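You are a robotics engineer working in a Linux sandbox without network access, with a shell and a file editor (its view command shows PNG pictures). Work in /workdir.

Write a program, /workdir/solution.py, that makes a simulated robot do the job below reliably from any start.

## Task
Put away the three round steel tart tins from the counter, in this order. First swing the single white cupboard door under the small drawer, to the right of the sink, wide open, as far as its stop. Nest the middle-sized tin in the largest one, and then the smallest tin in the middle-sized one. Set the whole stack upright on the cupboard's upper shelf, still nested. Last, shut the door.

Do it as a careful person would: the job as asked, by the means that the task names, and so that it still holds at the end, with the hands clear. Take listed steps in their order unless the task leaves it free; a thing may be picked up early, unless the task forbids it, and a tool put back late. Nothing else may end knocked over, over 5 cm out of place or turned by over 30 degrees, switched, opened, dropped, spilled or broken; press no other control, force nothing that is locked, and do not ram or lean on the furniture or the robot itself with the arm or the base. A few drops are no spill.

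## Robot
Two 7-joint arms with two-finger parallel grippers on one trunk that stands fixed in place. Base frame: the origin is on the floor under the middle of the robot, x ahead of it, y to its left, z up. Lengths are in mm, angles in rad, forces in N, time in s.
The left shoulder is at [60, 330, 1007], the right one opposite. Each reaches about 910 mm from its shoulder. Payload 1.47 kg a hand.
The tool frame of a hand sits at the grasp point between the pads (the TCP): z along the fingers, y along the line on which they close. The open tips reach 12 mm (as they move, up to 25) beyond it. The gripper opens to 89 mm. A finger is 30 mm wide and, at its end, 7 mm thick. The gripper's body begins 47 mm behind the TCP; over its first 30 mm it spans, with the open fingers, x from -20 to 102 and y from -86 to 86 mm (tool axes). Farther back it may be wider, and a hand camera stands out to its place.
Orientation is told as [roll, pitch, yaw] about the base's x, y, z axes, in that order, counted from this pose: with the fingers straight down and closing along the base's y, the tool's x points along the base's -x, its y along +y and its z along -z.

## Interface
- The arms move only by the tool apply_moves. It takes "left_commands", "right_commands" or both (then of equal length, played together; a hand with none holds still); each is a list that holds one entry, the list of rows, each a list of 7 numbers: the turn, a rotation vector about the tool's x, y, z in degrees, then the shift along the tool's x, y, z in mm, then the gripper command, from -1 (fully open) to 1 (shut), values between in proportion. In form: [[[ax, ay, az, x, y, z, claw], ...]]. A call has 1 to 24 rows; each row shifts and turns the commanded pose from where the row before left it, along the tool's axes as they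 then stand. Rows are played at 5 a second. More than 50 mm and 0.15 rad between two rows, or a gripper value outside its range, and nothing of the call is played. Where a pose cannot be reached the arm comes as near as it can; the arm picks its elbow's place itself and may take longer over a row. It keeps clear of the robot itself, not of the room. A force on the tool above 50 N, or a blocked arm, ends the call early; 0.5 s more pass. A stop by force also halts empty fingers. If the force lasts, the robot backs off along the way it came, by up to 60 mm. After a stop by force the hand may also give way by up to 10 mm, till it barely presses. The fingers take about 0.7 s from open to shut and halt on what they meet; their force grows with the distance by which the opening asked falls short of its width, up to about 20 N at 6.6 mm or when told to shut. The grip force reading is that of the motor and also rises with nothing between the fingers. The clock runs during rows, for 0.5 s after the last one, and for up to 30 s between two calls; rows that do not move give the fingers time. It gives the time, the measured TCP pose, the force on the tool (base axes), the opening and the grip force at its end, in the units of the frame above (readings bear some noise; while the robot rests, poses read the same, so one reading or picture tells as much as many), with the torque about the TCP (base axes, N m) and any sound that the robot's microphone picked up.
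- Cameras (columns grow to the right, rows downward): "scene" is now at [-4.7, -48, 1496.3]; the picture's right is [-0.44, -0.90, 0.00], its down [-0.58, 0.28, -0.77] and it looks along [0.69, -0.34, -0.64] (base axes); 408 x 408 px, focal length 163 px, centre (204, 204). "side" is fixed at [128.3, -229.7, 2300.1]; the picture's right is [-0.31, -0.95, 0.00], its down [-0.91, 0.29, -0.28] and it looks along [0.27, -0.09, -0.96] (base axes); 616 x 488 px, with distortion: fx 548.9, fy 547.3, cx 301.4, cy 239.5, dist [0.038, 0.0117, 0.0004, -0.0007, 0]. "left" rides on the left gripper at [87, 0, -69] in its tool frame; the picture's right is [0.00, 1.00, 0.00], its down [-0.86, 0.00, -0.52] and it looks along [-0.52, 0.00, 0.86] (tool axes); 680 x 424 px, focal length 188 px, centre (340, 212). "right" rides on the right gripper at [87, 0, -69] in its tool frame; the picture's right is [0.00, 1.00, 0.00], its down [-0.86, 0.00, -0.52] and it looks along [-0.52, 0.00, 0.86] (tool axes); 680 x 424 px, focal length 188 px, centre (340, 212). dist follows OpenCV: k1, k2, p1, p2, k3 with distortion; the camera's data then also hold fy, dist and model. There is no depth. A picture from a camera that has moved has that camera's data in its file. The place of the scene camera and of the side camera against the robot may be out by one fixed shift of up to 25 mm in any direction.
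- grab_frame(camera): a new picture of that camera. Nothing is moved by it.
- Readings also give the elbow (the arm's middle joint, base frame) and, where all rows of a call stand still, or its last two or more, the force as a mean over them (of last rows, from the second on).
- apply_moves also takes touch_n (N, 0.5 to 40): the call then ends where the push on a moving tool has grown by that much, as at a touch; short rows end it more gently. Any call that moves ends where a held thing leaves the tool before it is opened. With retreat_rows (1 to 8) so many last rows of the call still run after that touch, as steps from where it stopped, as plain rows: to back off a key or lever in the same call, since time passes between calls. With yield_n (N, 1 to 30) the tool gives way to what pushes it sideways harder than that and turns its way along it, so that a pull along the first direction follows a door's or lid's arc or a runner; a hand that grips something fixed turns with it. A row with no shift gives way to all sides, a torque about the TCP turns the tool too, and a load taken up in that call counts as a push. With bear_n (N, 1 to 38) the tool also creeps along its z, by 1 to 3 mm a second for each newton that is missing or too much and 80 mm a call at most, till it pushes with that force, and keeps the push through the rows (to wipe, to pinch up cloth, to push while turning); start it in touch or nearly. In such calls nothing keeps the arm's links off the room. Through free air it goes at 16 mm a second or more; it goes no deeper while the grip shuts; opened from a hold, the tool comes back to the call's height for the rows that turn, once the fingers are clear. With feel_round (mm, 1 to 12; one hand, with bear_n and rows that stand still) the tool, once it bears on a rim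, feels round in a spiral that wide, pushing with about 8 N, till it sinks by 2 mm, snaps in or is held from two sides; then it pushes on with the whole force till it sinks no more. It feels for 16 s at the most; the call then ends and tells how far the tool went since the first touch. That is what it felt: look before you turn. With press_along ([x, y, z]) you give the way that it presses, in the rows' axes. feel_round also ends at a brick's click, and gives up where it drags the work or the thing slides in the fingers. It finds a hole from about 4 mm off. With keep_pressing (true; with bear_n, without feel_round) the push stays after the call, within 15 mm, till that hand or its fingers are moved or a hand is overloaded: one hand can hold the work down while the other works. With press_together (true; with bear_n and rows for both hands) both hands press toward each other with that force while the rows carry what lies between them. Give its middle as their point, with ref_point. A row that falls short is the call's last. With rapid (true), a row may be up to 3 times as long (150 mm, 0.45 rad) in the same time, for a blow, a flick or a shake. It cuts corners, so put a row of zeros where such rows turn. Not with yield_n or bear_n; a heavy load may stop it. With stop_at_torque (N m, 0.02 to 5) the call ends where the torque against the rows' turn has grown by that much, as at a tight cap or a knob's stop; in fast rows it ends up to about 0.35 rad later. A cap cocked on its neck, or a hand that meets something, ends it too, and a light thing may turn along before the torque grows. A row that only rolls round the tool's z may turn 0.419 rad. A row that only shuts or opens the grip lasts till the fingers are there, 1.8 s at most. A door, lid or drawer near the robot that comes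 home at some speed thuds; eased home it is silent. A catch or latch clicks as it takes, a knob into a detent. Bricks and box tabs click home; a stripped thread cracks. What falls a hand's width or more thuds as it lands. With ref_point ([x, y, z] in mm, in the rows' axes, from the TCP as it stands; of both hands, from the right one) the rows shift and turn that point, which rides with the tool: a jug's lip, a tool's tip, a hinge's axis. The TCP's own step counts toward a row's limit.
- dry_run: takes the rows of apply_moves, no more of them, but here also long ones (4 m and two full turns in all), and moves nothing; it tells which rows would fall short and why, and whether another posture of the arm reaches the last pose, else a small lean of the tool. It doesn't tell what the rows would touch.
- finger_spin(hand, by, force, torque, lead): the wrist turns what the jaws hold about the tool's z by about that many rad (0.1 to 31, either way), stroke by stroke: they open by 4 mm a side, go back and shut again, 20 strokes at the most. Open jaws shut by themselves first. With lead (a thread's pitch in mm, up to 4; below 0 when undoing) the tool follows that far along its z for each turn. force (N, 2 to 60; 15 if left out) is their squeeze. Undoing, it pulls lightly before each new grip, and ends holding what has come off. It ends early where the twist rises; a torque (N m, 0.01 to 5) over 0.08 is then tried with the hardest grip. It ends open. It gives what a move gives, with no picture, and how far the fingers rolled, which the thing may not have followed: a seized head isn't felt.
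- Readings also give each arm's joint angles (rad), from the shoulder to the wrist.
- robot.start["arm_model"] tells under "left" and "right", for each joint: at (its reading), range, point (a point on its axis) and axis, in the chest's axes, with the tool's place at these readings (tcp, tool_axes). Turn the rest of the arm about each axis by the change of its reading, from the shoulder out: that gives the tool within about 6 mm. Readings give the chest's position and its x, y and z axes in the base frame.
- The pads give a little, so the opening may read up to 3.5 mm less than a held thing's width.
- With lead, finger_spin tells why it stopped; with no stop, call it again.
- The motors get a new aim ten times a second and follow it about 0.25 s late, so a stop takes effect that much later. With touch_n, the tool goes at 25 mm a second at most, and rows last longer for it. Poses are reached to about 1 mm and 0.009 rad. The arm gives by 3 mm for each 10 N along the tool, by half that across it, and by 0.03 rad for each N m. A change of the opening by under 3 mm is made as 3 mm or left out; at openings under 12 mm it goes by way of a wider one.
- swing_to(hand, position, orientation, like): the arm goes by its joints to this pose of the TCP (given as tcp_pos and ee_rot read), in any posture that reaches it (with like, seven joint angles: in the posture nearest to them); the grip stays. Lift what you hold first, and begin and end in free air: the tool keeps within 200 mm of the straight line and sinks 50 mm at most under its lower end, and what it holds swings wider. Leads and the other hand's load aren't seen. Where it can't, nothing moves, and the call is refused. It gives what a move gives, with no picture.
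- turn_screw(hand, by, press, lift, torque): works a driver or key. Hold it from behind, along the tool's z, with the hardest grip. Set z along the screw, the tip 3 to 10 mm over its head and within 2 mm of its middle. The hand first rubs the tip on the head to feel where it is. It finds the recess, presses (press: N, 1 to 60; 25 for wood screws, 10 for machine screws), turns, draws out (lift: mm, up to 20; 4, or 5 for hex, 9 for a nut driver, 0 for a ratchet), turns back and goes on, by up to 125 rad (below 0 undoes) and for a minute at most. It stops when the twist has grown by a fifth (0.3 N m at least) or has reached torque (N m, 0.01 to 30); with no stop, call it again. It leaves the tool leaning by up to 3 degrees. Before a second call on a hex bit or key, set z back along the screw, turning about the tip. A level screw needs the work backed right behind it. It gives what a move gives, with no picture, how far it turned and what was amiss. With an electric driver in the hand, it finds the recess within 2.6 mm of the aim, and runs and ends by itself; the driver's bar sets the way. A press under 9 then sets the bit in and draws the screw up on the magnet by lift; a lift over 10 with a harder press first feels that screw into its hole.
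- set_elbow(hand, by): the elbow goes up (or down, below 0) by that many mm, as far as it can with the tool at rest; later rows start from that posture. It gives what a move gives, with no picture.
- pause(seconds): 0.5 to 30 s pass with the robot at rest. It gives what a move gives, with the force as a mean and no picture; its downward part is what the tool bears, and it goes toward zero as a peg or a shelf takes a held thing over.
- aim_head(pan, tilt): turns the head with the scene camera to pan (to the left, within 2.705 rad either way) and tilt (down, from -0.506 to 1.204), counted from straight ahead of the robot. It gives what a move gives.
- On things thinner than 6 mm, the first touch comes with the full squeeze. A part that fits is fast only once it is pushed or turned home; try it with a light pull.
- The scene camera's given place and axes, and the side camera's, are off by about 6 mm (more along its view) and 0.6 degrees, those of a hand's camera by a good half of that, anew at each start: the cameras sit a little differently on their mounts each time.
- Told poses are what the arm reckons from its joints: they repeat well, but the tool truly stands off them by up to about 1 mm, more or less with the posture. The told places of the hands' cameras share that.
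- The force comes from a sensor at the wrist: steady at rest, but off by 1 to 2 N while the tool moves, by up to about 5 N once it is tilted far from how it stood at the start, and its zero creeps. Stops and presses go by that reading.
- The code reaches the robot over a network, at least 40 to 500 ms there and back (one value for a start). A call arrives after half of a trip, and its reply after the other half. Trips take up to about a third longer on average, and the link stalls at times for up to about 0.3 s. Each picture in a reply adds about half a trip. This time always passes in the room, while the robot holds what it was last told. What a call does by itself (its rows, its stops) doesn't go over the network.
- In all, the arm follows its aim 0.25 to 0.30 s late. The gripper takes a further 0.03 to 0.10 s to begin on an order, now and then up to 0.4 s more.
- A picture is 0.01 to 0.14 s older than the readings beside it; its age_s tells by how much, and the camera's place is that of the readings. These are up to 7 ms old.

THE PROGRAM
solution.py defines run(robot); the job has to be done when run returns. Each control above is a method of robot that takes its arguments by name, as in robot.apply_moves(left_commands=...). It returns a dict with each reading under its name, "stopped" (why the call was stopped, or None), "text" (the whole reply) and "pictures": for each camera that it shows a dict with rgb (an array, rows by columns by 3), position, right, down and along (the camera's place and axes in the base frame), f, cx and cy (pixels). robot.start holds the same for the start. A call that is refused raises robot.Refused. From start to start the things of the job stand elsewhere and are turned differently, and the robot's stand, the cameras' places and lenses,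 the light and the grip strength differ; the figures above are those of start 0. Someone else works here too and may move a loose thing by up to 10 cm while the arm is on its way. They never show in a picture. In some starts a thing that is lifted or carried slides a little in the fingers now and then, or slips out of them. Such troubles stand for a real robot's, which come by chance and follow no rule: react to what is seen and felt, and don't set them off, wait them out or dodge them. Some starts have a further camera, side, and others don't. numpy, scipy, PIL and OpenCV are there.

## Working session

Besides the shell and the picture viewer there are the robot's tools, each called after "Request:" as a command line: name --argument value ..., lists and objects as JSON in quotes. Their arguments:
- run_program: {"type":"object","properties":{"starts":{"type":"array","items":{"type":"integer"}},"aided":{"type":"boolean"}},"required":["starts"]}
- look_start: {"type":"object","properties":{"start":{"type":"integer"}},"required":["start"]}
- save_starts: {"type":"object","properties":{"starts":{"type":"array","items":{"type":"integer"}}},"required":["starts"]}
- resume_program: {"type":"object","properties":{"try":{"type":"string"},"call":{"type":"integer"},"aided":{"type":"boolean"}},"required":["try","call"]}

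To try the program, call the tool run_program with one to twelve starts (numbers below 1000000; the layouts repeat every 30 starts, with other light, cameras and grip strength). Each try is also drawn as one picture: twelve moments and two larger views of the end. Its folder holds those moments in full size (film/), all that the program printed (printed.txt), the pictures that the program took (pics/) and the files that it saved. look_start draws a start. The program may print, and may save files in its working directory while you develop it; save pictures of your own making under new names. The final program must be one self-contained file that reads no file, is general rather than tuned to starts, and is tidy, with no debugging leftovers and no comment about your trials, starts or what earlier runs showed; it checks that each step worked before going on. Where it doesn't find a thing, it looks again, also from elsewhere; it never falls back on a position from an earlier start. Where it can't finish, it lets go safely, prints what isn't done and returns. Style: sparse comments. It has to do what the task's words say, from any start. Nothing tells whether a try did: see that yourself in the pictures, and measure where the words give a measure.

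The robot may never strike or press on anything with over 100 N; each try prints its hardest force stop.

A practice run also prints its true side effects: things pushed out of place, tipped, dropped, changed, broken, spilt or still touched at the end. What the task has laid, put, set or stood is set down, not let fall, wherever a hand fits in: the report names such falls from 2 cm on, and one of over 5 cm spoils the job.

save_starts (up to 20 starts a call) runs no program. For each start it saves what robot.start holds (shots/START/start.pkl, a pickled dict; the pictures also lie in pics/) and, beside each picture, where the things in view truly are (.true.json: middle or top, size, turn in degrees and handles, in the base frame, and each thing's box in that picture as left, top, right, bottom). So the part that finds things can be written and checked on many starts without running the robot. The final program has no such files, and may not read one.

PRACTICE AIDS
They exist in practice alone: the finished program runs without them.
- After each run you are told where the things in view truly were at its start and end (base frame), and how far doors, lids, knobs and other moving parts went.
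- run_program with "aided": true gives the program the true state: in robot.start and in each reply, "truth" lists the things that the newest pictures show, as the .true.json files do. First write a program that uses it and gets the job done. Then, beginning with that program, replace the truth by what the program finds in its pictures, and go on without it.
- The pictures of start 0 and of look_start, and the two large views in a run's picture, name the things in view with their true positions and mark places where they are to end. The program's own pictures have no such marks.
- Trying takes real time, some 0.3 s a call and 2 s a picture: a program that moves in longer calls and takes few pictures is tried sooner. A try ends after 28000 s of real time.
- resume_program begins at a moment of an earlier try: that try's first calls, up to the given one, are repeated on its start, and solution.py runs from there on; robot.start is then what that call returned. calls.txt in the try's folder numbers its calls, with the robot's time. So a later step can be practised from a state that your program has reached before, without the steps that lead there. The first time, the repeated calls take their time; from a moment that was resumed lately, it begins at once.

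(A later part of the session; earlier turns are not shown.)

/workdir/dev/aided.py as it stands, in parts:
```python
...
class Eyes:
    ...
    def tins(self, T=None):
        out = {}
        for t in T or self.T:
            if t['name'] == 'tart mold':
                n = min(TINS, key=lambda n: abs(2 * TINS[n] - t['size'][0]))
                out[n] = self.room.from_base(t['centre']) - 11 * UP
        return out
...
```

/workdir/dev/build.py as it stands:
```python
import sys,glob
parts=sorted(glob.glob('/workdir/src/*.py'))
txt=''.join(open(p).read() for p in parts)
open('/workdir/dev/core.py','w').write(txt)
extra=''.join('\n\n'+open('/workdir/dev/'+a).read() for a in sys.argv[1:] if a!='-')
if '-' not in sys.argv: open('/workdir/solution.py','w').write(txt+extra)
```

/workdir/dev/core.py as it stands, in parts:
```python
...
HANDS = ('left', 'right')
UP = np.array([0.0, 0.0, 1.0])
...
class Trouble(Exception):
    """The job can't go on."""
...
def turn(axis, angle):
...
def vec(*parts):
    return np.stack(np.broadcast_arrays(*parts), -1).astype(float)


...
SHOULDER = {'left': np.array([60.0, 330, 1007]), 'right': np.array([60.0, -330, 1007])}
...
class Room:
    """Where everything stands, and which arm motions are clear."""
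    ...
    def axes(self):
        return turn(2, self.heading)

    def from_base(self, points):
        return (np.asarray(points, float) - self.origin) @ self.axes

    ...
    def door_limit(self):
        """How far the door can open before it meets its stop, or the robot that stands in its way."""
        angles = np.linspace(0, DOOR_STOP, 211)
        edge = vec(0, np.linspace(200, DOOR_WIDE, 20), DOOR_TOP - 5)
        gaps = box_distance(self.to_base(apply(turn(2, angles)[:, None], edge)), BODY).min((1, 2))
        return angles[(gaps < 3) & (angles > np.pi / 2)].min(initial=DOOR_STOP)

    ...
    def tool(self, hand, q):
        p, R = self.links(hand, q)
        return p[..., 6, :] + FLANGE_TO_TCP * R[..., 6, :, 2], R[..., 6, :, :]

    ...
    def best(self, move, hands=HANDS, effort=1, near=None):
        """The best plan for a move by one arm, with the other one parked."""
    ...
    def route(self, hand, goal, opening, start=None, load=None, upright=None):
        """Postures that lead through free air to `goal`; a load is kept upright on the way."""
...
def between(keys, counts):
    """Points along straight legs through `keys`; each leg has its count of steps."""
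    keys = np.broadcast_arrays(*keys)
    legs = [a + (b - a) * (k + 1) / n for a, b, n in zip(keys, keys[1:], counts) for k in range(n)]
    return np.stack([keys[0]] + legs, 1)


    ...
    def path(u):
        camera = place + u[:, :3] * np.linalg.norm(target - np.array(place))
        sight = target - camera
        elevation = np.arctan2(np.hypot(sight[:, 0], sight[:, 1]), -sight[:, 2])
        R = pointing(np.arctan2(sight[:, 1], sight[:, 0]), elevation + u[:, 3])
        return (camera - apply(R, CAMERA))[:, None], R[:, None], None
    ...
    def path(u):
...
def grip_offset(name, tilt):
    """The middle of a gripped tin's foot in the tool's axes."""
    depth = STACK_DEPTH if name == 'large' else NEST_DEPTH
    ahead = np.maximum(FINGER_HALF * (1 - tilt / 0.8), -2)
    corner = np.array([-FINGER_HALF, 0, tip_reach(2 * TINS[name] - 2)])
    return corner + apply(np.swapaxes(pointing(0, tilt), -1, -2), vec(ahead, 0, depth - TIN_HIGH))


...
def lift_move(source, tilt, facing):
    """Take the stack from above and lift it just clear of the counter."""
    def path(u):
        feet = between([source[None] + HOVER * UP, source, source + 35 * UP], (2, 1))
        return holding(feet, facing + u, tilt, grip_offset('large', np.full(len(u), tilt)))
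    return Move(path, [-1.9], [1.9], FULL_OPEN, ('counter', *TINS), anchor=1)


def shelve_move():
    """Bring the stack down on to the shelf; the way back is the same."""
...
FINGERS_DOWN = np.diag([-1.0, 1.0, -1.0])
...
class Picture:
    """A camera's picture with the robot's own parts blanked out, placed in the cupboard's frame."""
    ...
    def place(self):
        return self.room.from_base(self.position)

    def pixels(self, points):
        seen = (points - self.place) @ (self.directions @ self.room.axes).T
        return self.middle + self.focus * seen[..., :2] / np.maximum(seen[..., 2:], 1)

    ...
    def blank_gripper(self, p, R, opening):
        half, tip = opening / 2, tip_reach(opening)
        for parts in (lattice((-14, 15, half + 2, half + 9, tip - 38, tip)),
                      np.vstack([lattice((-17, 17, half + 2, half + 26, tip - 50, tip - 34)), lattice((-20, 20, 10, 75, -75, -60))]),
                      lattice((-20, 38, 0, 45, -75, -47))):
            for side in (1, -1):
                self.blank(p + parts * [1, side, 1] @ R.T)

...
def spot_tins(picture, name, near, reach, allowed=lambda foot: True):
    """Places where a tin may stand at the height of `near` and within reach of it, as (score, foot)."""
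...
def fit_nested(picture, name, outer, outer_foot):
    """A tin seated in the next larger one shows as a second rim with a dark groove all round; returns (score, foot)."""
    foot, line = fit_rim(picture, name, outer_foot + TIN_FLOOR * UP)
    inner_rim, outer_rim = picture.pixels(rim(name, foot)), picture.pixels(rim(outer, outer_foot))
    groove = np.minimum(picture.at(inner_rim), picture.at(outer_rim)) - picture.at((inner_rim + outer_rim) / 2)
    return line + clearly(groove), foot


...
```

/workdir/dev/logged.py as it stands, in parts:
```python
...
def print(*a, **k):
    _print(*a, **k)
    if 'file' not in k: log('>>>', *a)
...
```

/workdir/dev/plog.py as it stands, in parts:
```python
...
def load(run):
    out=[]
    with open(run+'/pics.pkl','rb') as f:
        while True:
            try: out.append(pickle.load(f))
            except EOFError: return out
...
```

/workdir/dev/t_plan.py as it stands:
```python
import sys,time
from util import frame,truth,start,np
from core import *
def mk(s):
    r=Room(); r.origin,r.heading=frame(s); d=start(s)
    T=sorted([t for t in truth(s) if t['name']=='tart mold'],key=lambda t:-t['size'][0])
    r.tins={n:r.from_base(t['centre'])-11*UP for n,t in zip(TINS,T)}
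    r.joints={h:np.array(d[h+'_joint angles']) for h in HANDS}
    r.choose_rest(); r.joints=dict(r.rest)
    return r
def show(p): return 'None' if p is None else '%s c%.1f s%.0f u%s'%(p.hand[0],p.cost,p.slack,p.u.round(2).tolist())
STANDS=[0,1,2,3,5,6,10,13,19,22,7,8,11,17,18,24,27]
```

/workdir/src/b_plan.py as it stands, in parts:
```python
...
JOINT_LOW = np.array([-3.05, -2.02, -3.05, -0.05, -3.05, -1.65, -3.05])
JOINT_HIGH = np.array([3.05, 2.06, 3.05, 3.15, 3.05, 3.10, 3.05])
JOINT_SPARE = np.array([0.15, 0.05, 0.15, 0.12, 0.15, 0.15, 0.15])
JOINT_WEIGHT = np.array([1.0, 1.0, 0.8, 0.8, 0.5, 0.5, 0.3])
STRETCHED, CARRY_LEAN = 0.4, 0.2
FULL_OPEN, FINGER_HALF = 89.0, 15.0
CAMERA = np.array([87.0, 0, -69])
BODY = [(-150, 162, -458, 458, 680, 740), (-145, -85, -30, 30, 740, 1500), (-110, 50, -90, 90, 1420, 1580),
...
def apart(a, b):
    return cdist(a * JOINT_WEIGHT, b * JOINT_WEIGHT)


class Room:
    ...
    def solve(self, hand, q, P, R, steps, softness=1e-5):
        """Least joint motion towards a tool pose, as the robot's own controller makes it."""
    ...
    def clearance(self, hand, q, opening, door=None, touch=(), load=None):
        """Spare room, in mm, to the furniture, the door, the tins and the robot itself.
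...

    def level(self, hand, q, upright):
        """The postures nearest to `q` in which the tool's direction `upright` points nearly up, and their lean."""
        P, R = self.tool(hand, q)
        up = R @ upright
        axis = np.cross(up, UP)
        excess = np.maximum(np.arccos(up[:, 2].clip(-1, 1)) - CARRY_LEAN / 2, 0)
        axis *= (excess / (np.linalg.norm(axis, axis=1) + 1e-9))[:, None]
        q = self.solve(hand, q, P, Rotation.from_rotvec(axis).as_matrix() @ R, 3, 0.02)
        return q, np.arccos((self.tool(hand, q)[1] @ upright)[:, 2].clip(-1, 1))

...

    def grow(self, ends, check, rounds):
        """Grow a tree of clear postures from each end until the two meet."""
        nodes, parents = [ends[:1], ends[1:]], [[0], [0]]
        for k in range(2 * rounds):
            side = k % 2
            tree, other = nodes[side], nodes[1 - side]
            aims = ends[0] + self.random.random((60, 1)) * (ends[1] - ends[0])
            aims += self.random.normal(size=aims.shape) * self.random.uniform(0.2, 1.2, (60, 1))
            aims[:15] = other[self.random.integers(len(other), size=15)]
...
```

```bash
cd /workdir && tail -32 runs/023_start180/log.txt | cut -c1-200; echo; tail -22 runs/023_start187/log.txt | cut -c1-200; cat runs/023_start180/calls.txt | sed -n 85,108p | cut -c1-200
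```

```text
  pic 12 gripped right t 138.3
  pic 13 sight right t 142.5
slide [-0.6, 0.43, -0.63]
target [180.0, 340.5, 919.0]
  pic 14 entry right t 145.0
entered -0.3 43.6
  pic 15 stack right t 152.9
stack {'large': [186.6, 329.8, 915.0], 'middle': [186.6, 329.4, 919.0], 'small': [186.5, 328.7, 923.0]}
plan reach the shelf right cost 0.2 slack 30 [0.8, -0.1, 115.6, 170.5, 56.2, -31.8, 23.7]
plan take the large tin right cost 0.8 slack 30 [-0.06]
  pic 16 look right t 163.5
  pic 17 look right t 166.3
  pic 18 look right t 169.1
width 67.7 [0.2, -0.4, -0.3]
  pic 19 gripped right t 171.9
  pic 20 lifted right t 174.6
slide [-0.06, -0.24, 0.22]
>>> Trying again: the right arm stopped short: stopped (right hand): the held thing left the tool; the commanded pose is now the measured one.
plan look there right cost 0.1 slack 90 [0.0, -0.0, 0.01, 0.7]
  pic 21 view right t 187.6
survey {} []
plan look there right cost 0.1 slack 48 [-0.01, 0.01, 0.05, 0.3]
  pic 22 view right t 192.2
survey {} []
plan look there right cost 0.1 slack 90 [-0.0, -0.01, -0.01, 0.63]
  pic 23 view right t 196.9
survey {} []
plan look there right cost 0.1 slack 75 [-0.01, 0.01, -0.01, 0.7]
  pic 24 view right t 201.3
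survey {} []
perched {}
>>> Stopped: not all three tins were found. Not done: nest the middle tin, nest the small tin, set the stack on the shelf, shut the door, clear the hands.

  pic 16 look left t 182.4
  pic 17 look left t 184.8
  pic 18 look left t 187.8
width 67.6 [0.29, -0.42, -2.3]
  pic 19 gripped left t 190.9
  pic 20 lifted left t 192.8
slide [-0.19, 0.09, 0.69]
  pic 21 arrived left t 199.1
slide [0.55, 1.5, -0.72]
set None True [0.1, 0.03, 0.18] [-0.28, -0.0, -1.4] posture error [0.0, 0.0, -0.0, -0.0, 0.01, 0.0, -0.0]
  pic 22 shelf left t 209.0
shelf {'large': [104.3, 249.7, 420.0]}
plan look there left cost 0.0 slack 40 [0.0, 0.0, -0.01, 0.32]
  pic 23 view left t 211.0
shelf {'large': [105.1, 250.0, 420.0]}
plan look there left cost 0.5 slack 29 [0.07, -0.15, 0.04, 0.3]
  pic 24 view left t 213.0
shelf {'large': [103.8, 249.1, 420.0]}
plan look there right cost 0.4 slack 33 [0.01, -0.02, 0.04, 0.3]
  pic 25 view right t 244.4
shelf {'large': [98.7, 246.2, 420.0]}
>>> Stopped: the nested stack is not seen on the shelf. Not done: set the stack on the shelf, shut the door, clear the hands.
85 166.3 s apply_moves
86 166.6 s grab_frame
87 169.1 s apply_moves
88 169.4 s grab_frame
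89 171.9 s apply_moves
90 172.2 s grab_frame
91 174.6 s apply_moves
92 174.9 s grab_frame
93 181.1 s swing_to
94 182.7 s apply_moves
95 184.2 s apply_moves
96 186.2 s swing_to
97 187.6 s apply_moves
98 187.8 s grab_frame
99 190.6 s swing_to
100 192.2 s swing_to
101 192.5 s grab_frame
102 195.1 s swing_to
103 196.9 s swing_to
104 197.1 s grab_frame
105 199.8 s swing_to
106 201.3 s swing_to
107 201.5 s grab_frame
108 203.8 s apply_moves
```

View /workdir/runs/023_start180/film.png

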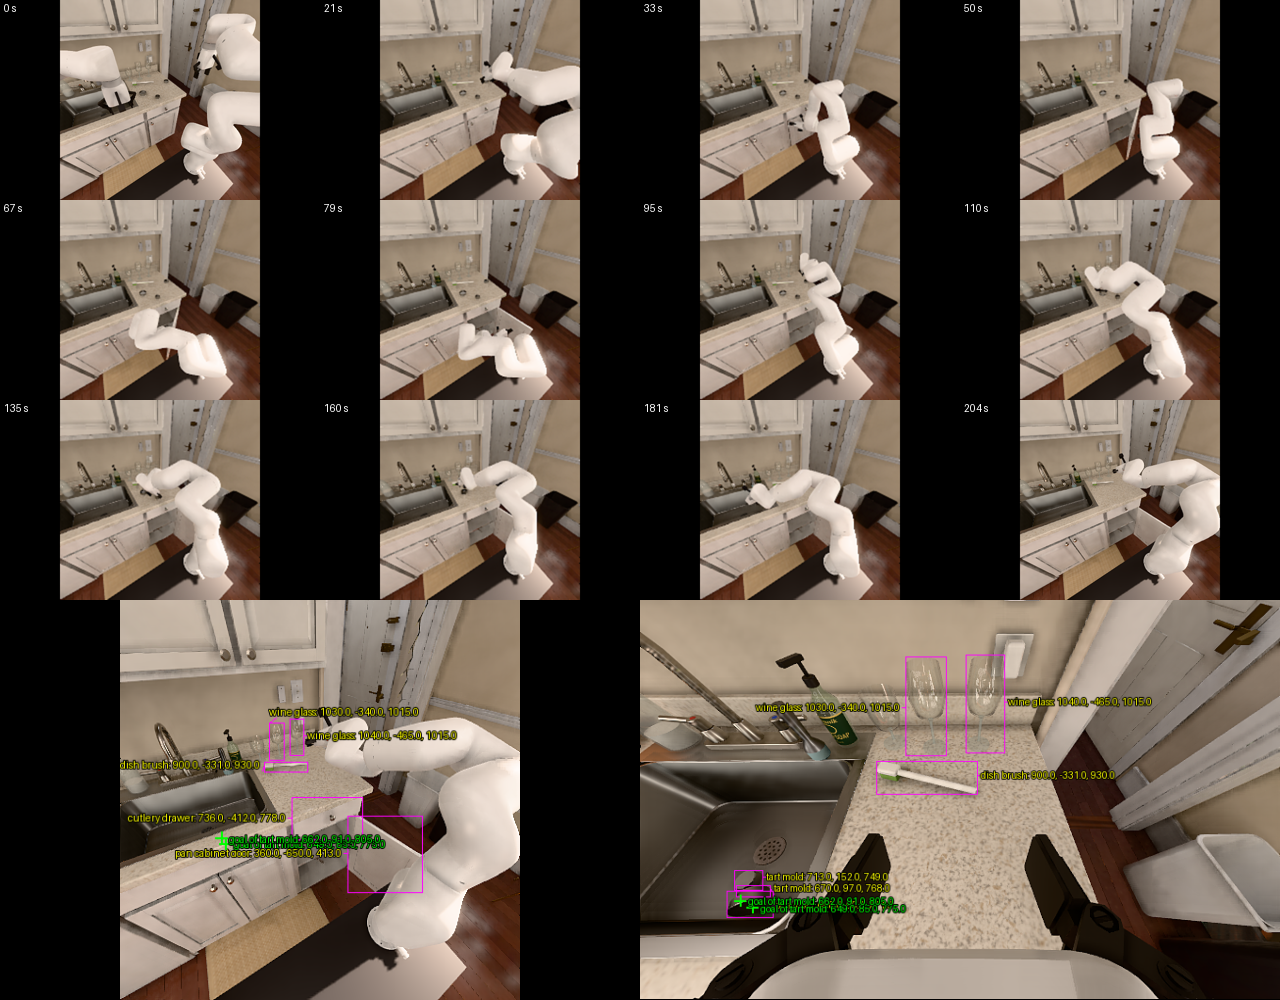

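```bash
cd /workdir && export OMP_NUM_THREADS=1 && cat dev/plog.py; cat dev/t7.py | head -60; cat > dev/w1.py <<'E'
import sys,pickle,cv2
from core import *
def pics(run):
    out=[]
    with open(run+'/pics.pkl','rb') as f:
        while True:
            try: out.append(pickle.load(f))
            except EOFError: return out
def room_of(d):
    r=Room(); r.origin,r.heading,r.door=d['origin'],d['heading'],d['door']; r.tins=dict(d['known'])
    r.joints={h:np.array(d['readings'][h+'_joint angles']) for h in HANDS}; return r
def picture_of(d):
    r=room_of(d); P=Picture(d['pic'],r); P.position=d['position']
    h=d['camera']; R=r.axes.T@Rotation.from_euler('xyz',d['readings'][h+'_ee_rot']).as_matrix()@FINGERS_DOWN
    P.blank_gripper(r.from_base(d['readings'][h+'_tcp_pos']),R,d['readings'][h+'_opening']); return P
if __name__=='__main__':
    L=pics('runs/023_start187'); tiles=[]
    for k in (22,23,24,25):
        d=L[k]; P=picture_of(d); c=P.pixels(np.array([104,250,435.])).round().astype(int)
        im=np.array(d['pic']['rgb'])[c[1]-50:c[1]+50,c[0]-50:c[0]+50]
        tiles.append(cv2.resize(im,None,fx=3,fy=3,interpolation=cv2.INTER_CUBIC))
        for tot,foot in list(spot_tins(P,'large',vec(104,250,420),70))[:2]:
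            s1,f1=fit_nested(P,'middle','large',foot); s2,f2=fit_nested(P,'small','middle',f1)
            print(k,P.place.round(),round(tot,2),foot.round(1),round(s1,2),f1.round(1),round(s2,2),f2.round(1))
    cv2.imwrite('view/w1.png',np.hstack(tiles)[...,::-1])
E
./py dev/w1.py
```

```text
import pickle,sys,glob,numpy as np
np.set_printoptions(suppress=True,linewidth=170,precision=2)
def load(run):
    out=[]
    with open(run+'/pics.pkl','rb') as f:
        while True:
            try: out.append(pickle.load(f))
            except EOFError: return out
if __name__=='__main__':
    L=load(sys.argv[1]); a,b=map(int,sys.argv[2:4])
    for i,e in list(enumerate(L))[a:b]:
        h=e['camera']; r=e['readings']; print(i,e['tag'],h,np.array(r[h+'_joint angles']),np.array(r[h+'_tcp_pos']),np.array(r[h+'_elbow']),r['time_s'])
from t_plan import *
def sh(p): return ' NONE ' if p is None else '%s%.1f/%-2.0f'%(p.hand[0],p.cost,p.slack)
seed=int(sys.argv[1]); rng=np.random.default_rng(seed)
for s in map(int,sys.argv[2:]):
    r=mk(s); t=time.time(); r.random=rng
    c=np.array([150,200,0.]); pv=r.to_base(c); r.heading+=rng.normal()*0.007; r.origin=pv-r.axes@c+[*rng.normal(size=2)*2,0]
    line=f'{s:2d} {r.from_base([0,0,0])[:2].round()} {np.degrees(r.heading):4.0f} look '+' '.join(sh(r.best(view_move(*l))) for l in LOOKOUTS)
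    p=r.best(pull_move(0)); line+=' pull '+sh(p)
    a=p.u[2] if p else .8; r.door=a
    line+=' open '+sh(r.best(shove_move(a,DOOR_STOP)))
    r.door=r.door_limit()
    for n in ('middle','small'):
        line+=f' {n[0]} '+sh(r.best(transfer_move(n,r.tins[n],r.tins['large'],-r.heading,True))); del r.tins[n]
    p=r.best(shelve_move(),effort=3); line+=' shelf '+sh(p)
    if p: line+=' lift '+sh(r.best(lift_move(r.tins['large'],p.u[0],-r.heading),hands=[p.hand],near=p.q[0]))
    r.tins={}
    print(line,'shut',sh(r.best(shove_move(r.door,0))),round(time.time()-t),flush=True)
22 [ -5. 240. 619.] 1.19 [104.3 249.6 421.8] 1.14 [103.4 250.1 424. ] 1.05 [103.1 251.3 430.3]
22 [ -5. 240. 619.] 1.03 [102.6 249.7 424. ] 1.14 [103.4 250.1 424. ] 1.05 [103.1 251.3 430.2]
23 [-65. 253. 611.] 1.27 [105.  250.  420.6] 0.78 [103.6 251.1 427.1] 0.94 [100.3 251.8 431.7]
24 [-74. 273. 572.] 1.34 [103.9 249.2 421.7] 0.82 [102.2 250.7 426.9] 0.92 [101.  251.7 430.6]
25 [-93. 183. 575.] 1.46 [ 98.8 246.3 423.1] 1.0 [ 99.1 246.8 427.7] 1.19 [ 99.7 248.2 431. ]
```

View /workdir/view/w1.png

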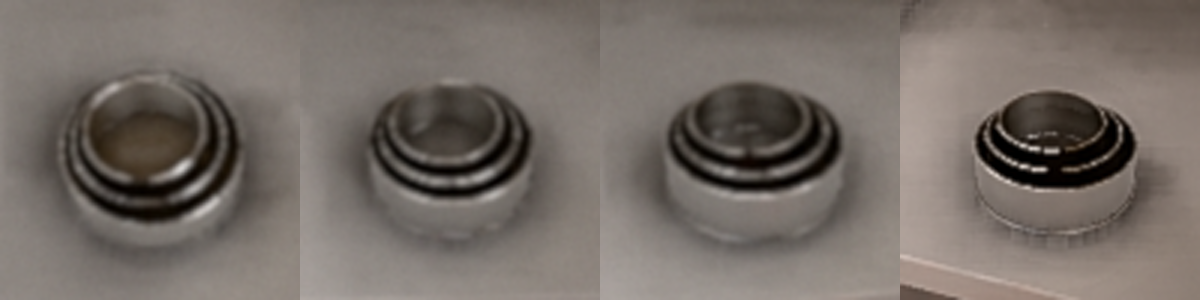

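```bash
cd /workdir && export OMP_NUM_THREADS=1 && nproc && cat dev/t_plan.py | head -30; cat > dev/w2.py <<'E'
from t_plan import *
import matplotlib
E
./py -c "import matplotlib" ; cat > dev/w2.py <<'E'
from t_plan import *
seed=int(sys.argv[1]); rng=np.random.default_rng(seed)
for s in map(int,sys.argv[2:]):
    r=mk(s); t=time.time(); r.random=rng; r.door=r.door_limit()
    r.tins={'large':r.tins['large']+turn(2,-r.heading*0)@[8,0,0]}
    p=r.best(shelve_move(),effort=3)
    l=r.best(lift_move(r.tins['large'],p.u[0],-r.heading),hands=[p.hand],near=p.q[0])
    src=r.tins['large']; r.tins={}
    if l is None: print(s,'no lift'); continue
    h=p.hand; r.joints={**r.rest,h:l.q[-1]}
    up=l.R[-1].T@UP
    way=r.route(h,p.q[0],67,load=36,upright=up)
    qs=np.vstack([np.linspace(a,b,12) for a,b in zip([l.q[-1]]+way,way)])
    P,R=r.tool(h,qs); F=P+R@grip_offset('large',np.array(p.u[0]))
    over=(F[:,0]>-50)&(F[:,2]>900)
    print(f'{s:2d} {h[0]} src {src[:2].round()} legs {len(way)} len {np.linalg.norm(np.diff(F,axis=0),axis=1).sum():.0f} over-counter max z {F[over,2].max()-915:.0f} y {F[over,1].min():.0f}..{F[over,1].max():.0f} min x {F[:,0].min():.0f} maxz {F[:,2].max()-915:.0f} lean {np.arccos((R@up)[:,2].min()):.2f} dq {np.abs(np.diff(qs,axis=0)).sum(0).round(1)} {time.time()-t:.0f}s',flush=True)
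E
(./py dev/w2.py 0 0 1 2 3 4 5 6 7 8 9 10 11 12 13 14 > /tmp/a.txt &  ./py dev/w2.py 0 15 16 17 18 19 20 21 22 23 24 25 26 27 28 29 > /tmp/b.txt; wait); cat /tmp/a.txt /tmp/b.txt
```

```text
1
import sys,time
from util import frame,truth,start,np
from core import *
def mk(s):
    r=Room(); r.origin,r.heading=frame(s); d=start(s)
    T=sorted([t for t in truth(s) if t['name']=='tart mold'],key=lambda t:-t['size'][0])
    r.tins={n:r.from_base(t['centre'])-11*UP for n,t in zip(TINS,T)}
    r.joints={h:np.array(d[h+'_joint angles']) for h in HANDS}
    r.choose_rest(); r.joints=dict(r.rest)
    return r
def show(p): return 'None' if p is None else '%s c%.1f s%.0f u%s'%(p.hand[0],p.cost,p.slack,p.u.round(2).tolist())
STANDS=[0,1,2,3,5,6,10,13,19,22,7,8,11,17,18,24,27]
 0 r src [179. 352.] legs 11 len 1694 over-counter max z 95 y 352..752 min x -267 maxz 95 lean 0.11 dq [1.5 1.4 1.6 1.9 1.2 2.  1.3] 4s
 1 r src [194. 186.] legs 10 len 2080 over-counter max z 67 y -234..186 min x -549 maxz 67 lean 0.12 dq [2.7 1.7 1.1 0.7 1.5 1.3 0.9] 9s
 2 l src [ 29. 211.] legs 11 len 1513 over-counter max z 48 y 211..464 min x -408 maxz 54 lean 0.10 dq [1.1 1.5 1.2 1.5 0.7 1.5 1. ] 4s
 3 l src [121. 374.] legs 10 len 1787 over-counter max z 78 y 374..809 min x -320 maxz 78 lean 0.10 dq [2.1 1.5 0.9 1.6 1.2 1.1 1.1] 4s
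 4 r src [177. 231.] legs 13 len 2125 over-counter max z 77 y 231..944 min x -245 maxz 77 lean 0.10 dq [2.8 1.3 0.5 2.  1.  1.5 1.2] 5s
 5 r src [158. 299.] legs 11 len 1730 over-counter max z 75 y 299..742 min x -206 maxz 75 lean 0.11 dq [0.8 1.1 2.  1.4 0.5 2.5 1.3] 5s
 6 r src [169.  39.] legs 11 len 1386 over-counter max z 59 y 39..515 min x -165 maxz 61 lean 0.11 dq [2.3 1.  1.  1.2 2.  1.5 1.5] 3s
 7 l src [237. 303.] legs 8 len 1337 over-counter max z 133 y 6..303 min x -187 maxz 148 lean 0.10 dq [0.7 0.9 0.5 1.6 1.  0.5 1.5] 3s
 8 l src [225. 309.] legs 6 len 1164 over-counter max z 60 y 62..309 min x -125 maxz 66 lean 0.10 dq [0.4 1.  0.5 0.7 0.4 0.4 1.4] 3s
 9 r src [160. 318.] legs 13 len 1652 over-counter max z 94 y 318..748 min x -206 maxz 96 lean 0.10 dq [2.2 1.4 1.2 0.6 1.8 1.2 1.2] 4s
10 l src [ 55. 365.] legs 9 len 1312 over-counter max z 93 y 12..365 min x -140 maxz 110 lean 0.10 dq [0.7 1.4 0.5 1.4 0.5 1.2 0.8] 4s
11 l src [158. 320.] legs 11 len 1317 over-counter max z 129 y 62..320 min x -206 maxz 162 lean 0.10 dq [1.1 1.5 0.6 2.3 1.3 2.1 0.5] 3s
12 l src [251. 337.] legs 6 len 1136 over-counter max z 92 y 51..337 min x -206 maxz 92 lean 0.10 dq [0.7 0.9 0.2 0.6 0.1 0.5 1. ] 3s
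13 l src [ 82. 267.] legs 14 len 2286 over-counter max z 75 y 267..979 min x -211 maxz 81 lean 0.11 dq [2.7 1.4 0.6 2.1 1.6 2.  1.1] 5s
14 r src [146.  28.] legs 11 len 2146 over-counter max z 164 y 28..782 min x -185 maxz 171 lean 0.12 dq [2.  1.4 2.2 1.  1.2 2.  1.4] 5s
15 l src [ 21. 390.] legs 7 len 942 over-counter max z 79 y 183..390 min x -121 maxz 101 lean 0.10 dq [0.6 1.5 0.3 1.1 0.5 0.6 1.1] 3s
16 l src [ 29. 389.] legs 9 len 1261 over-counter max z 54 y 117..389 min x -259 maxz 69 lean 0.11 dq [0.8 1.5 1.  1.4 0.5 1.1 0.9] 4s
17 r src [55. 64.] legs 5 len 1111 over-counter max z 54 y 64..177 min x -307 maxz 97 lean 0.06 dq [0.5 1.  0.8 0.6 0.2 0.7 1.2] 3s
18 r src [127. 211.] legs 6 len 976 over-counter max z 56 y 211..400 min x -119 maxz 64 lean 0.11 dq [0.7 1.  0.3 0.4 0.5 0.6 1. ] 3s
19 r src [17. 32.] legs 7 len 1100 over-counter max z 67 y 32..204 min x -188 maxz 108 lean 0.10 dq [0.7 1.2 0.6 0.6 0.3 1.4 0.6] 3s
20 r src [180. 267.] legs 12 len 1645 over-counter max z 111 y 267..755 min x -159 maxz 111 lean 0.10 dq [1.8 1.4 1.3 1.9 1.1 1.5 1.6] 5s
21 l src [149. 334.] legs 9 len 1329 over-counter max z 89 y 76..334 min x -330 maxz 89 lean 0.14 dq [1.2 1.6 0.7 1.5 1.2 1.3 0.4] 4s
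22 r src [118. 142.] legs 9 len 1464 over-counter max z 66 y 142..534 min x -186 maxz 74 lean 0.12 dq [1.1 1.2 1.1 1.  0.8 1.8 1.4] 4s
23 l src [212. 298.] legs 5 len 1105 over-counter max z 99 y 69..298 min x -128 maxz 129 lean 0.10 dq [0.4 0.9 0.9 0.6 0.3 0.4 1.1] 3s
24 r src [45. 65.] legs 6 len 905 over-counter max z 50 y 65..235 min x -126 maxz 53 lean 0.10 dq [0.5 1.  0.2 1.4 0.3 0.9 1. ] 3s
25 r src [ 35. 221.] legs 9 len 1422 over-counter max z 61 y 221..511 min x -207 maxz 66 lean 0.12 dq [1.8 1.3 0.9 1.4 0.8 1.5 0.9] 3s
26 l src [ 6. 53.] legs 9 len 1597 over-counter max z 50 y 53..505 min x -212 maxz 53 lean 0.12 dq [1.3 1.6 1.1 0.8 0.8 1.7 0.6] 3s
27 r src [ 37. 401.] legs 8 len 1205 over-counter max z 42 y 401..446 min x -342 maxz 61 lean 0.12 dq [1.2 1.3 1.1 0.8 1.5 1.2 1.8] 2s
28 no lift
29 r src [ 43. 412.] legs 5 len 1307 over-counter max z 47 y 412..495 min x -265 maxz 90 lean 0.11 dq [0.6 1.  0.6 0.3 0.4 1.1 0.6] 4sTraceback (most recent call last):
  File "<string>", line 1, in <module>
    import matplotlib
ModuleNotFoundError: No module named 'matplotlib'
```

```bash
cd /workdir && export OMP_NUM_THREADS=1 && cp -r src src_bak_023 && ./py - <<'E'
import re
p='/workdir/src/b_plan.py'; s=open(p).read()
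old=s[s.index("    def level(self"):s.index("    def grow(self")]
new='''    def level(self, hand, q, upright, lane):
        """The postures nearest to `q` with the TCP in the box `lane` and the tool's direction `upright` nearly up."""
        P, R = self.tool(hand, q)
        up = R @ upright
        axis = np.cross(up, UP)
        excess = np.maximum(np.arccos(up[:, 2].clip(-1, 1)) - CARRY_LEAN / 2, 0)
        axis *= (excess / (np.linalg.norm(axis, axis=1) + 1e-9))[:, None]
        q = self.solve(hand, q, P.clip(*lane), Rotation.from_rotvec(axis).as_matrix() @ R, 4, 0.01)
        P, R = self.tool(hand, q)
        return q, ((R @ upright)[:, 2] > np.cos(CARRY_LEAN)) & (np.abs(P - P.clip(*lane)).max(1) < 10)

    def route(self, hand, goal, opening, load=None, upright=None):
        """Postures that lead through free air to `goal`; a load is kept upright, low and near the direct way."""
        ends = np.array([self.joints[hand], goal])
        end_gaps = self.clearance(hand, ends, opening, load=load)
        places = self.tool(hand, ends)[0]

        def check(q):
            good = True
            if load:
                q, good = self.level(hand, q, upright, (places.min(0) - [500, wide, 60], places.max(0) + [20, wide, wide / 10]))
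            good &= ((q > np.minimum(JOINT_LOW + JOINT_SPARE, ends.min(0) - 0.01))
                     & (q < np.maximum(JOINT_HIGH - JOINT_SPARE, ends.max(0) + 0.01))).all(1)
            good &= q[:, 3] > min(STRETCHED + 0.1, ends[:, 3].min() - 0.01)
            good &= np.abs(q[:, 2]) < max(1.4, np.abs(ends[:, 2]).max() + 0.01)
            needed = np.minimum(wanted, (end_gaps - 3 + 30 * apart(q, ends)[..., None]).min(1))
            return q, good & (self.clearance(hand, q, opening, load=load) >= needed).all(-1)

        def leg(a, b):
            q, good = check(np.linspace(a, b, int(np.linalg.norm((b - a) * JOINT_WEIGHT) / 0.025) + 2))
            if not good.all() or np.abs(np.diff(q, axis=0)).max() > 0.15:
                return None
            steps = int(np.abs(np.diff(q, axis=0)).sum(0).max() / (0.35 if load else 0.8)) + 1
            return list(q[np.linspace(0, len(q) - 1, steps + 1).round().astype(int)[1:-1]]) + [b]

        for wanted, wide, rounds in STAGES:
            chain = ends if leg(*ends) else self.grow(ends, check, rounds)
            if chain is not None:
                self.stage = (wanted, wide)
                break
        else:
            raise Trouble(f'the {hand} arm found no clear way')
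        way, at = [], 0
        while at < len(chain) - 1:
            for to in range(len(chain) - 1, at, -1):
                steps = leg(chain[at], chain[to])
                if steps:
                    break
            way, at = way + (steps or [chain[to]]), to
        return way

'''
s=s.replace(old,new).replace("STRETCHED, CARRY_LEAN = 0.4, 0.2\n","STRETCHED, CARRY_LEAN = 0.4, 0.2\nSTAGES = ((25, 20, 20), (15, 20, 30), (10, 100, 40), (5, 300, 60), (0, 800, 100))\n")
open(p,'w').write(s)
E
./py dev/build.py - ; sed -i 's/ {time.time()-t:.0f}s/ {r.stage} {time.time()-t:.0f}s/' dev/w2.py; timeout 560 ./py dev/w2.py 0 $(seq 0 29)
```

```text
 0 r src [179. 352.] legs 14 len 2048 over-counter max z 65 y -170..352 min x -463 maxz 65 lean 0.16 dq [2.1 2.1 2.9 2.  2.8 2.3 2.2] (5, 300) 14s
 1 r src [194. 186.] legs 20 len 1031 over-counter max z 43 y 123..186 min x -207 maxz 43 lean 0.12 dq [2.1 2.7 2.  1.7 2.9 1.9 4.5] (15, 20) 8s
 2 l src [ 29. 211.] legs 12 len 728 over-counter max z 39 y 189..211 min x -142 maxz 41 lean 0.11 dq [1.1 2.8 1.4 1.8 2.1 1.7 0.9] (15, 20) 6s
 3 l src [121. 374.] legs 15 len 1075 over-counter max z 38 y 214..394 min x -149 maxz 39 lean 0.10 dq [1.2 2.8 1.2 2.3 1.2 1.6 2.1] (15, 20) 7s
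 4 r src [177. 231.] legs 14 len 1197 over-counter max z 49 y 68..231 min x -124 maxz 49 lean 0.10 dq [1.8 2.7 1.2 2.  2.8 1.3 0.6] (10, 100) 10s
 5 r src [158. 299.] legs 14 len 1341 over-counter max z 47 y 123..299 min x -252 maxz 47 lean 0.16 dq [1.9 2.6 1.8 2.  4.2 2.7 2.1] (10, 100) 12s
 6 r src [169.  39.] legs 13 len 1123 over-counter max z 42 y 39..177 min x -247 maxz 43 lean 0.11 dq [1.4 2.7 1.4 2.  3.5 1.7 2.1] (15, 20) 7s
 7 l src [237. 303.] legs 8 len 927 over-counter max z 38 y 215..303 min x -139 maxz 38 lean 0.10 dq [0.6 1.7 0.6 1.2 0.6 1.  0.7] (15, 20) 5s
 8 l src [225. 309.] legs 9 len 888 over-counter max z 38 y 231..309 min x -146 maxz 38 lean 0.10 dq [0.7 1.7 0.5 1.3 0.6 0.8 1. ] (15, 20) 6s
 9 r src [160. 318.] legs 12 len 1430 over-counter max z 39 y 94..318 min x -155 maxz 39 lean 0.13 dq [0.9 3.3 1.1 2.1 1.2 1.5 2.4] (10, 100) 17s
10 l src [ 55. 365.] legs 9 len 830 over-counter max z 41 y 268..365 min x -229 maxz 41 lean 0.11 dq [0.5 2.  0.8 1.9 1.3 1.2 0.5] (15, 20) 6s
11 l src [158. 320.] legs 10 len 842 over-counter max z 39 y 234..320 min x -141 maxz 39 lean 0.10 dq [1.1 2.1 0.5 1.5 1.2 1.1 1.2] (15, 20) 6s
12 l src [251. 337.] legs 10 len 959 over-counter max z 39 y 201..337 min x -129 maxz 39 lean 0.10 dq [0.8 2.1 0.5 1.7 1.5 1.2 1.1] (15, 20) 7s
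13 l src [ 82. 267.] legs 15 len 839 over-counter max z 39 y 239..267 min x -150 maxz 39 lean 0.11 dq [1.7 2.5 1.3 1.7 3.4 1.  1. ] (15, 20) 8s
14 r src [146.  28.] legs 14 len 906 over-counter max z 38 y 3..28 min x -175 maxz 40 lean 0.11 dq [1.1 2.6 1.5 1.8 2.8 1.1 0.9] (15, 20) 8s
15 l src [ 21. 390.] legs 8 len 838 over-counter max z 37 y 348..390 min x -220 maxz 37 lean 0.11 dq [0.7 1.7 0.5 1.1 0.4 0.7 0.4] (25, 20) 2s
16 l src [ 29. 389.] legs 10 len 854 over-counter max z 38 y 282..389 min x -159 maxz 38 lean 0.11 dq [0.8 2.1 0.6 1.6 1.5 1.1 1.5] (15, 20) 5s
17 r src [55. 64.] legs 6 len 673 over-counter max z 38 y 64..144 min x -118 maxz 38 lean 0.10 dq [0.2 1.1 0.5 0.6 0.3 0.7 0.6] (25, 20) 4s
18 r src [127. 211.] legs 7 len 835 over-counter max z 37 y 211..251 min x -135 maxz 37 lean 0.11 dq [0.9 1.3 0.1 1.  0.5 0.9 0.8] (15, 20) 5s
19 r src [17. 32.] legs 6 len 647 over-counter max z 38 y 32..105 min x -114 maxz 38 lean 0.11 dq [0.6 1.7 0.4 1.1 0.4 0.9 0.7] (15, 20) 4s
20 r src [180. 267.] legs 14 len 1521 over-counter max z 65 y -148..267 min x -211 maxz 65 lean 0.11 dq [2.6 1.3 1.1 1.3 2.3 2.3 2.5] (5, 300) 17s
21 l src [149. 334.] legs 12 len 1036 over-counter max z 39 y 206..334 min x -211 maxz 39 lean 0.12 dq [1.  1.9 1.4 1.1 2.3 0.9 2.5] (15, 20) 7s
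22 r src [118. 142.] legs 10 len 895 over-counter max z 46 y 142..164 min x -146 maxz 46 lean 0.12 dq [1.9 2.5 1.6 1.9 0.7 1.3 0.8] (10, 100) 9s
23 l src [212. 298.] legs 8 len 966 over-counter max z 38 y 229..298 min x -194 maxz 38 lean 0.11 dq [1.4 1.7 0.1 1.2 0.4 0.8 1. ] (15, 20) 4s
24 r src [45. 65.] legs 7 len 680 over-counter max z 38 y 65..146 min x -145 maxz 38 lean 0.10 dq [0.5 1.2 0.3 0.8 0.3 0.8 0.4] (25, 20) 3s
25 r src [ 35. 221.] legs 12 len 773 over-counter max z 37 y 221..240 min x -130 maxz 38 lean 0.10 dq [0.7 2.1 0.8 1.4 1.7 1.6 1.5] (15, 20) 6s
26 l src [ 6. 53.] legs 13 len 780 over-counter max z 39 y 53..99 min x -141 maxz 39 lean 0.11 dq [1.5 2.1 2.2 1.9 1.9 1.4 1.3] (15, 20) 8s
27 r src [ 37. 401.] legs 8 len 943 over-counter max z 37 y 401..424 min x -197 maxz 37 lean 0.12 dq [1.  1.4 0.5 0.6 1.  0.7 0.8] (25, 20) 3s
28 no lift
29 r src [ 43. 412.] legs 8 len 920 over-counter max z 38 y 412..435 min x -141 maxz 39 lean 0.10 dq [0.6 1.7 0.5 1.2 0.6 1.1 0.1] (15, 20) 5s
```

```bash
cd /workdir && export OMP_NUM_THREADS=1 && cat > dev/w3.py <<'E'
from t_plan import *
import core,pickle,os
cases=[]
if not os.path.exists('dev/carry.pkl'):
  for seed in (0,1):
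    rng=np.random.default_rng(seed)
    for s in (0,1,3,4,5,6,9,13,14,20,22,26):
        r=mk(s); r.random=rng; r.door=r.door_limit()
        r.tins={'large':r.tins['large']+[8,0,0]}
        p=r.best(shelve_move(),effort=3)
        l=r.best(lift_move(r.tins['large'],p.u[0],-r.heading),hands=[p.hand],near=p.q[0])
        if l: cases.append((s,p,l)); print(s,p.hand[0],'lift',l.q[-1].round(1),l.u.round(1),'shelf',p.q[0].round(1),p.u[:2].round(2),flush=True)
  pickle.dump(cases,open('dev/carry.pkl','wb'))
E
./py dev/w3.py
```

```text
0 r lift [-0.6  0.4  0.7  2.  -0.2  0.1 -0.2] [0.3] shelf [-0.7  1.5  0.3  1.9 -0.4 -0.8 -0.5] [0.77 0.11]
1 r lift [-1.   0.3  0.8  2.1 -0.2  0.1 -0.2] [-0.] shelf [-1.1  1.5  0.3  2.  -0.7 -0.7 -0.7] [0.78 0.18]
3 l lift [ 0.5  0.5 -0.5  1.7 -0.   0.4  0.4] [0.2] shelf [ 0.8  1.5 -0.4  1.6  0.1 -0.4  0.7] [0.64 0.01]
4 r lift [-0.8  0.4  0.7  2.  -0.1  0.1 -0.2] [0.2] shelf [-0.8  1.5  0.3  2.  -0.5 -0.8 -0.6] [0.78 0.15]
5 r lift [-0.4  0.4  0.5  1.9 -0.1  0.1 -0.2] [0.3] shelf [-0.4  1.5  0.2  1.8 -0.1 -0.9 -0.4] [0.77 0.07]
6 r lift [ 0.   0.4  0.2  1.8  0.2  0.2 -0.3] [0.3] shelf [ 0.3  1.5  0.2  1.7  0.3 -0.8 -0.3] [0.73 0.2 ]
9 r lift [-0.4  0.5  0.6  1.8 -0.2  0.1 -0.2] [0.3] shelf [-0.5  1.5  0.2  1.8 -0.4 -0.8 -0.4] [0.78 0.16]
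13 l lift [-0.   0.2  0.2  2.2  0.   0.  -0.1] [-0.2] shelf [ 0.2  1.5  0.1  1.7  0.1 -0.8 -0.1] [ 0.78 -0.17]
14 r lift [-0.8  0.4  0.4  1.9 -0.1  0.1 -0.1] [-0.3] shelf [-0.6  1.4  0.2  1.9 -0.4 -0.9 -0.4] [0.77 0.03]
20 r lift [-0.7  0.4  0.7  2.  -0.1  0.1 -0.2] [0.2] shelf [-0.7  1.5  0.3  1.9 -0.4 -0.8 -0.5] [0.78 0.15]
22 r lift [-0.2  0.3  0.4  2.   0.1  0.1 -0.3] [0.3] shelf [ 0.1  1.5  0.2  1.8  0.2 -0.9 -0.3] [0.77 0.13]
26 l lift [-0.3 -0.1  0.5  2.4  0.5 -0.  -0.4] [-0.2] shelf [-0.4  1.5  0.1  1.8 -0.3 -0.8 -0.2] [ 0.77 -0.08]
0 r lift [-0.6  0.4  0.8  2.  -0.3  0.1 -0.1] [0.3] shelf [-0.7  1.5  0.2  1.8 -0.6 -0.7 -0.4] [0.78 0.21]
1 r lift [-0.8  0.3  0.6  2.1 -0.1  0.1 -0.2] [-0.1] shelf [-0.8  1.5  0.3  1.9 -0.4 -0.8 -0.6] [0.77 0.1 ]
3 l lift [ 0.3  0.4 -0.2  1.7  0.   0.3  0.1] [-0.] shelf [ 0.6  1.4 -0.1  1.7  0.2 -0.6  0.2] [ 0.66 -0.19]
4 r lift [-0.7  0.4  0.6  2.  -0.2  0.1 -0.1] [0.1] shelf [-0.8  1.5  0.2  1.9 -0.5 -0.8 -0.5] [0.78 0.16]
5 r lift [-0.4  0.4  0.5  1.9 -0.1  0.1 -0.2] [0.3] shelf [-0.4  1.5  0.2  1.7 -0.2 -0.8 -0.4] [0.77 0.12]
6 r lift [ 0.1  0.4  0.1  1.7  0.3  0.2 -0.4] [0.3] shelf [ 0.4  1.5  0.2  1.5  0.5 -0.7 -0.3] [0.73 0.13]
9 r lift [-0.4  0.5  0.6  1.8 -0.1  0.2 -0.2] [0.3] shelf [-0.5  1.5  0.3  1.8 -0.2 -0.8 -0.4] [0.77 0.04]
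13 l lift [-0.1  0.2  0.3  2.2  0.1  0.  -0.2] [-0.3] shelf [ 0.1  1.5  0.1  1.6  0.1 -0.7 -0.2] [ 0.78 -0.19]
14 r lift [-0.9  0.4  0.6  1.9 -0.1  0.1 -0.2] [-0.2] shelf [-0.8  1.5  0.4  1.8 -0.5 -0.6 -0.6] [0.78 0.19]
20 r lift [-0.6  0.4  0.6  2.  -0.2  0.1 -0.1] [0.2] shelf [-0.7  1.5  0.2  1.9 -0.4 -0.9 -0.4] [0.77 0.09]
22 r lift [-0.   0.3  0.2  2.   0.   0.1 -0.1] [0.2] shelf [ 0.2  1.5  0.1  1.7  0.1 -0.8 -0.1] [0.77 0.12]
26 l lift [-0.3 -0.1  0.5  2.5  0.4 -0.  -0.3] [-0.2] shelf [-0.5  1.6  0.3  1.6 -0.2 -0.7 -0.5] [ 0.77 -0.06]
```

```bash
cd /workdir && export OMP_NUM_THREADS=1 && cat > dev/w4.py <<'E'
from t_plan import *
import core,pickle,os
np.set_printoptions(suppress=True,linewidth=170,precision=2)
cases=pickle.load(open('dev/carry.pkl','rb'))
for s,p,l in [cases[i] for i in (0,4,5,7)]:
    r=mk(s); r.door=r.door_limit(); r.tins={}; h=p.hand
    a,b=l.P[-1],p.P[0]; e=vec(-42-36-22,a[1]*.5+b[1]*.5,a[2]); lo=vec(e[0],e[1],760)
    P=between([a[None],e[None],lo[None],b[None]],(6,6,6))[0]
    Rs=Rotation.from_matrix(l.R[-1]); d=(Rotation.from_matrix(p.R[0])*Rs.inv()).as_rotvec()
    q=l.q[-1]; print(s,h,r.from_base(SHOULDER[h]).round())
    for k,x in enumerate(P):
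        R=(Rotation.from_rotvec(d*k/18)*Rs).as_matrix(); q=r.solve(h,q,x,R,10)
        if k%2==0 and 4<k<18: print('  ',x.round(),q,r.clearance(h,q,67,load=36).round())
E
./py dev/w4.py
```

```text
0 right [-490.  278. 1007.]
   [-100.  251.  978.] [-2.83  0.76  2.58  2.93 -0.15  0.18 -0.37] [ 33. 325.  45.  46. 245.]
   [-100.  251.  905.] [-2.62  0.52  2.34  3.02 -0.13 -0.18 -0.45] [  9. 273.  22.   3. 229.]
   [-100.  251.  833.] [-1.71  0.35  1.4   3.01 -0.17 -0.59 -0.48] [ 26. 230.  32. -24. 202.]
   [-100.  251.  760.] [-1.1   0.7   0.81  2.92 -0.03 -0.91 -0.74] [ 19. 193.  32.  31. 178.]
   [-55. 218. 679.] [-1.01  1.03  0.62  2.63 -0.11 -0.93 -0.87] [-17. 129.  38. 128. 178.]
   [-10. 184. 598.] [-0.96  1.3   0.53  2.29 -0.19 -0.84 -0.9 ] [-29.  86.  68. 205. 185.]
5 right [-540.  228. 1007.]
   [-100.  243.  978.] [-2.84  0.47  2.88  2.8   0.31  0.04 -0.49] [ 33. 321.  75.  85. 240.]
   [-100.  243.  905.] [-2.25  0.31  2.31  2.87  0.33 -0.3  -0.54] [  9. 267.  63.  22. 222.]
   [-100.  243.  833.] [-1.07  0.3   1.06  2.87  0.1  -0.63 -0.39] [ 26. 224.  80.  32. 199.]
   [-100.  243.  760.] [-0.77  0.69  0.77  2.77  0.2  -0.92 -0.63] [ 19. 188.  82.  79. 177.]
   [-62. 225. 678.] [-0.68  1.03  0.6   2.51  0.1  -0.99 -0.72] [ -7. 140.  76. 160. 171.]
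   [-24. 207. 595.] [-0.63  1.3   0.51  2.2   0.01 -0.94 -0.74] [-15. 113. 104. 222. 175.]
6 right [-540.  -72. 1007.]
   [-100.   92.  978.] [ 0.1  -0.35  0.28  2.7   0.01  0.05  0.13] [ 34. 244. 103. 137. 237.]
   [-100.   92.  905.] [-0.41 -0.16  0.8   2.76  0.01 -0.23  0.17] [  9. 177.  86.  76. 222.]
   [-100.   92.  833.] [-1.85 -0.29  2.2   2.76 -0.17 -0.52  0.4 ] [ 26. 116.  93.  72. 199.]
   [-100.   92.  760.] [-2.05 -0.64  2.42  2.68 -0.21 -0.77  0.6 ] [ 15.  62. 115. 110. 177.]
   [-69. 110. 677.] [-2.15 -0.98  2.56  2.43 -0.13 -0.85  0.7 ] [ 24.  28. 110. 178. 170.]
   [-37. 129. 595.] [-2.22 -1.26  2.64  2.13 -0.04 -0.82  0.73] [ -6.  21. 126. 234. 172.]
13 left [-540.  388. 1007.]
   [-100.  263.  978.] [ 0.04 -0.39  0.33  2.76  0.39 -0.01 -0.21] [ 33. 332.  84. 122. 237.]
   [-100.  263.  905.] [ 0.21 -0.13  0.19  2.82  0.36 -0.34 -0.18] [  9. 284.  73. 117. 218.]
   [-100.  263.  833.] [ 0.25  0.2   0.12  2.81  0.23 -0.64 -0.08] [ 26. 243.  85. 123. 195.]
   [-100.  263.  760.] [ 0.25  0.54  0.11  2.72  0.19 -0.9  -0.05] [ 20. 217.  99. 148. 173.]
   [-57. 262. 679.] [ 0.23  0.88  0.08  2.44  0.14 -0.97 -0.05] [ 12. 189.  96. 210. 168.]
   [-14. 261. 598.] [ 0.23  1.18  0.06  2.12  0.11 -0.93 -0.05] [-25. 176. 126. 253. 170.]
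```

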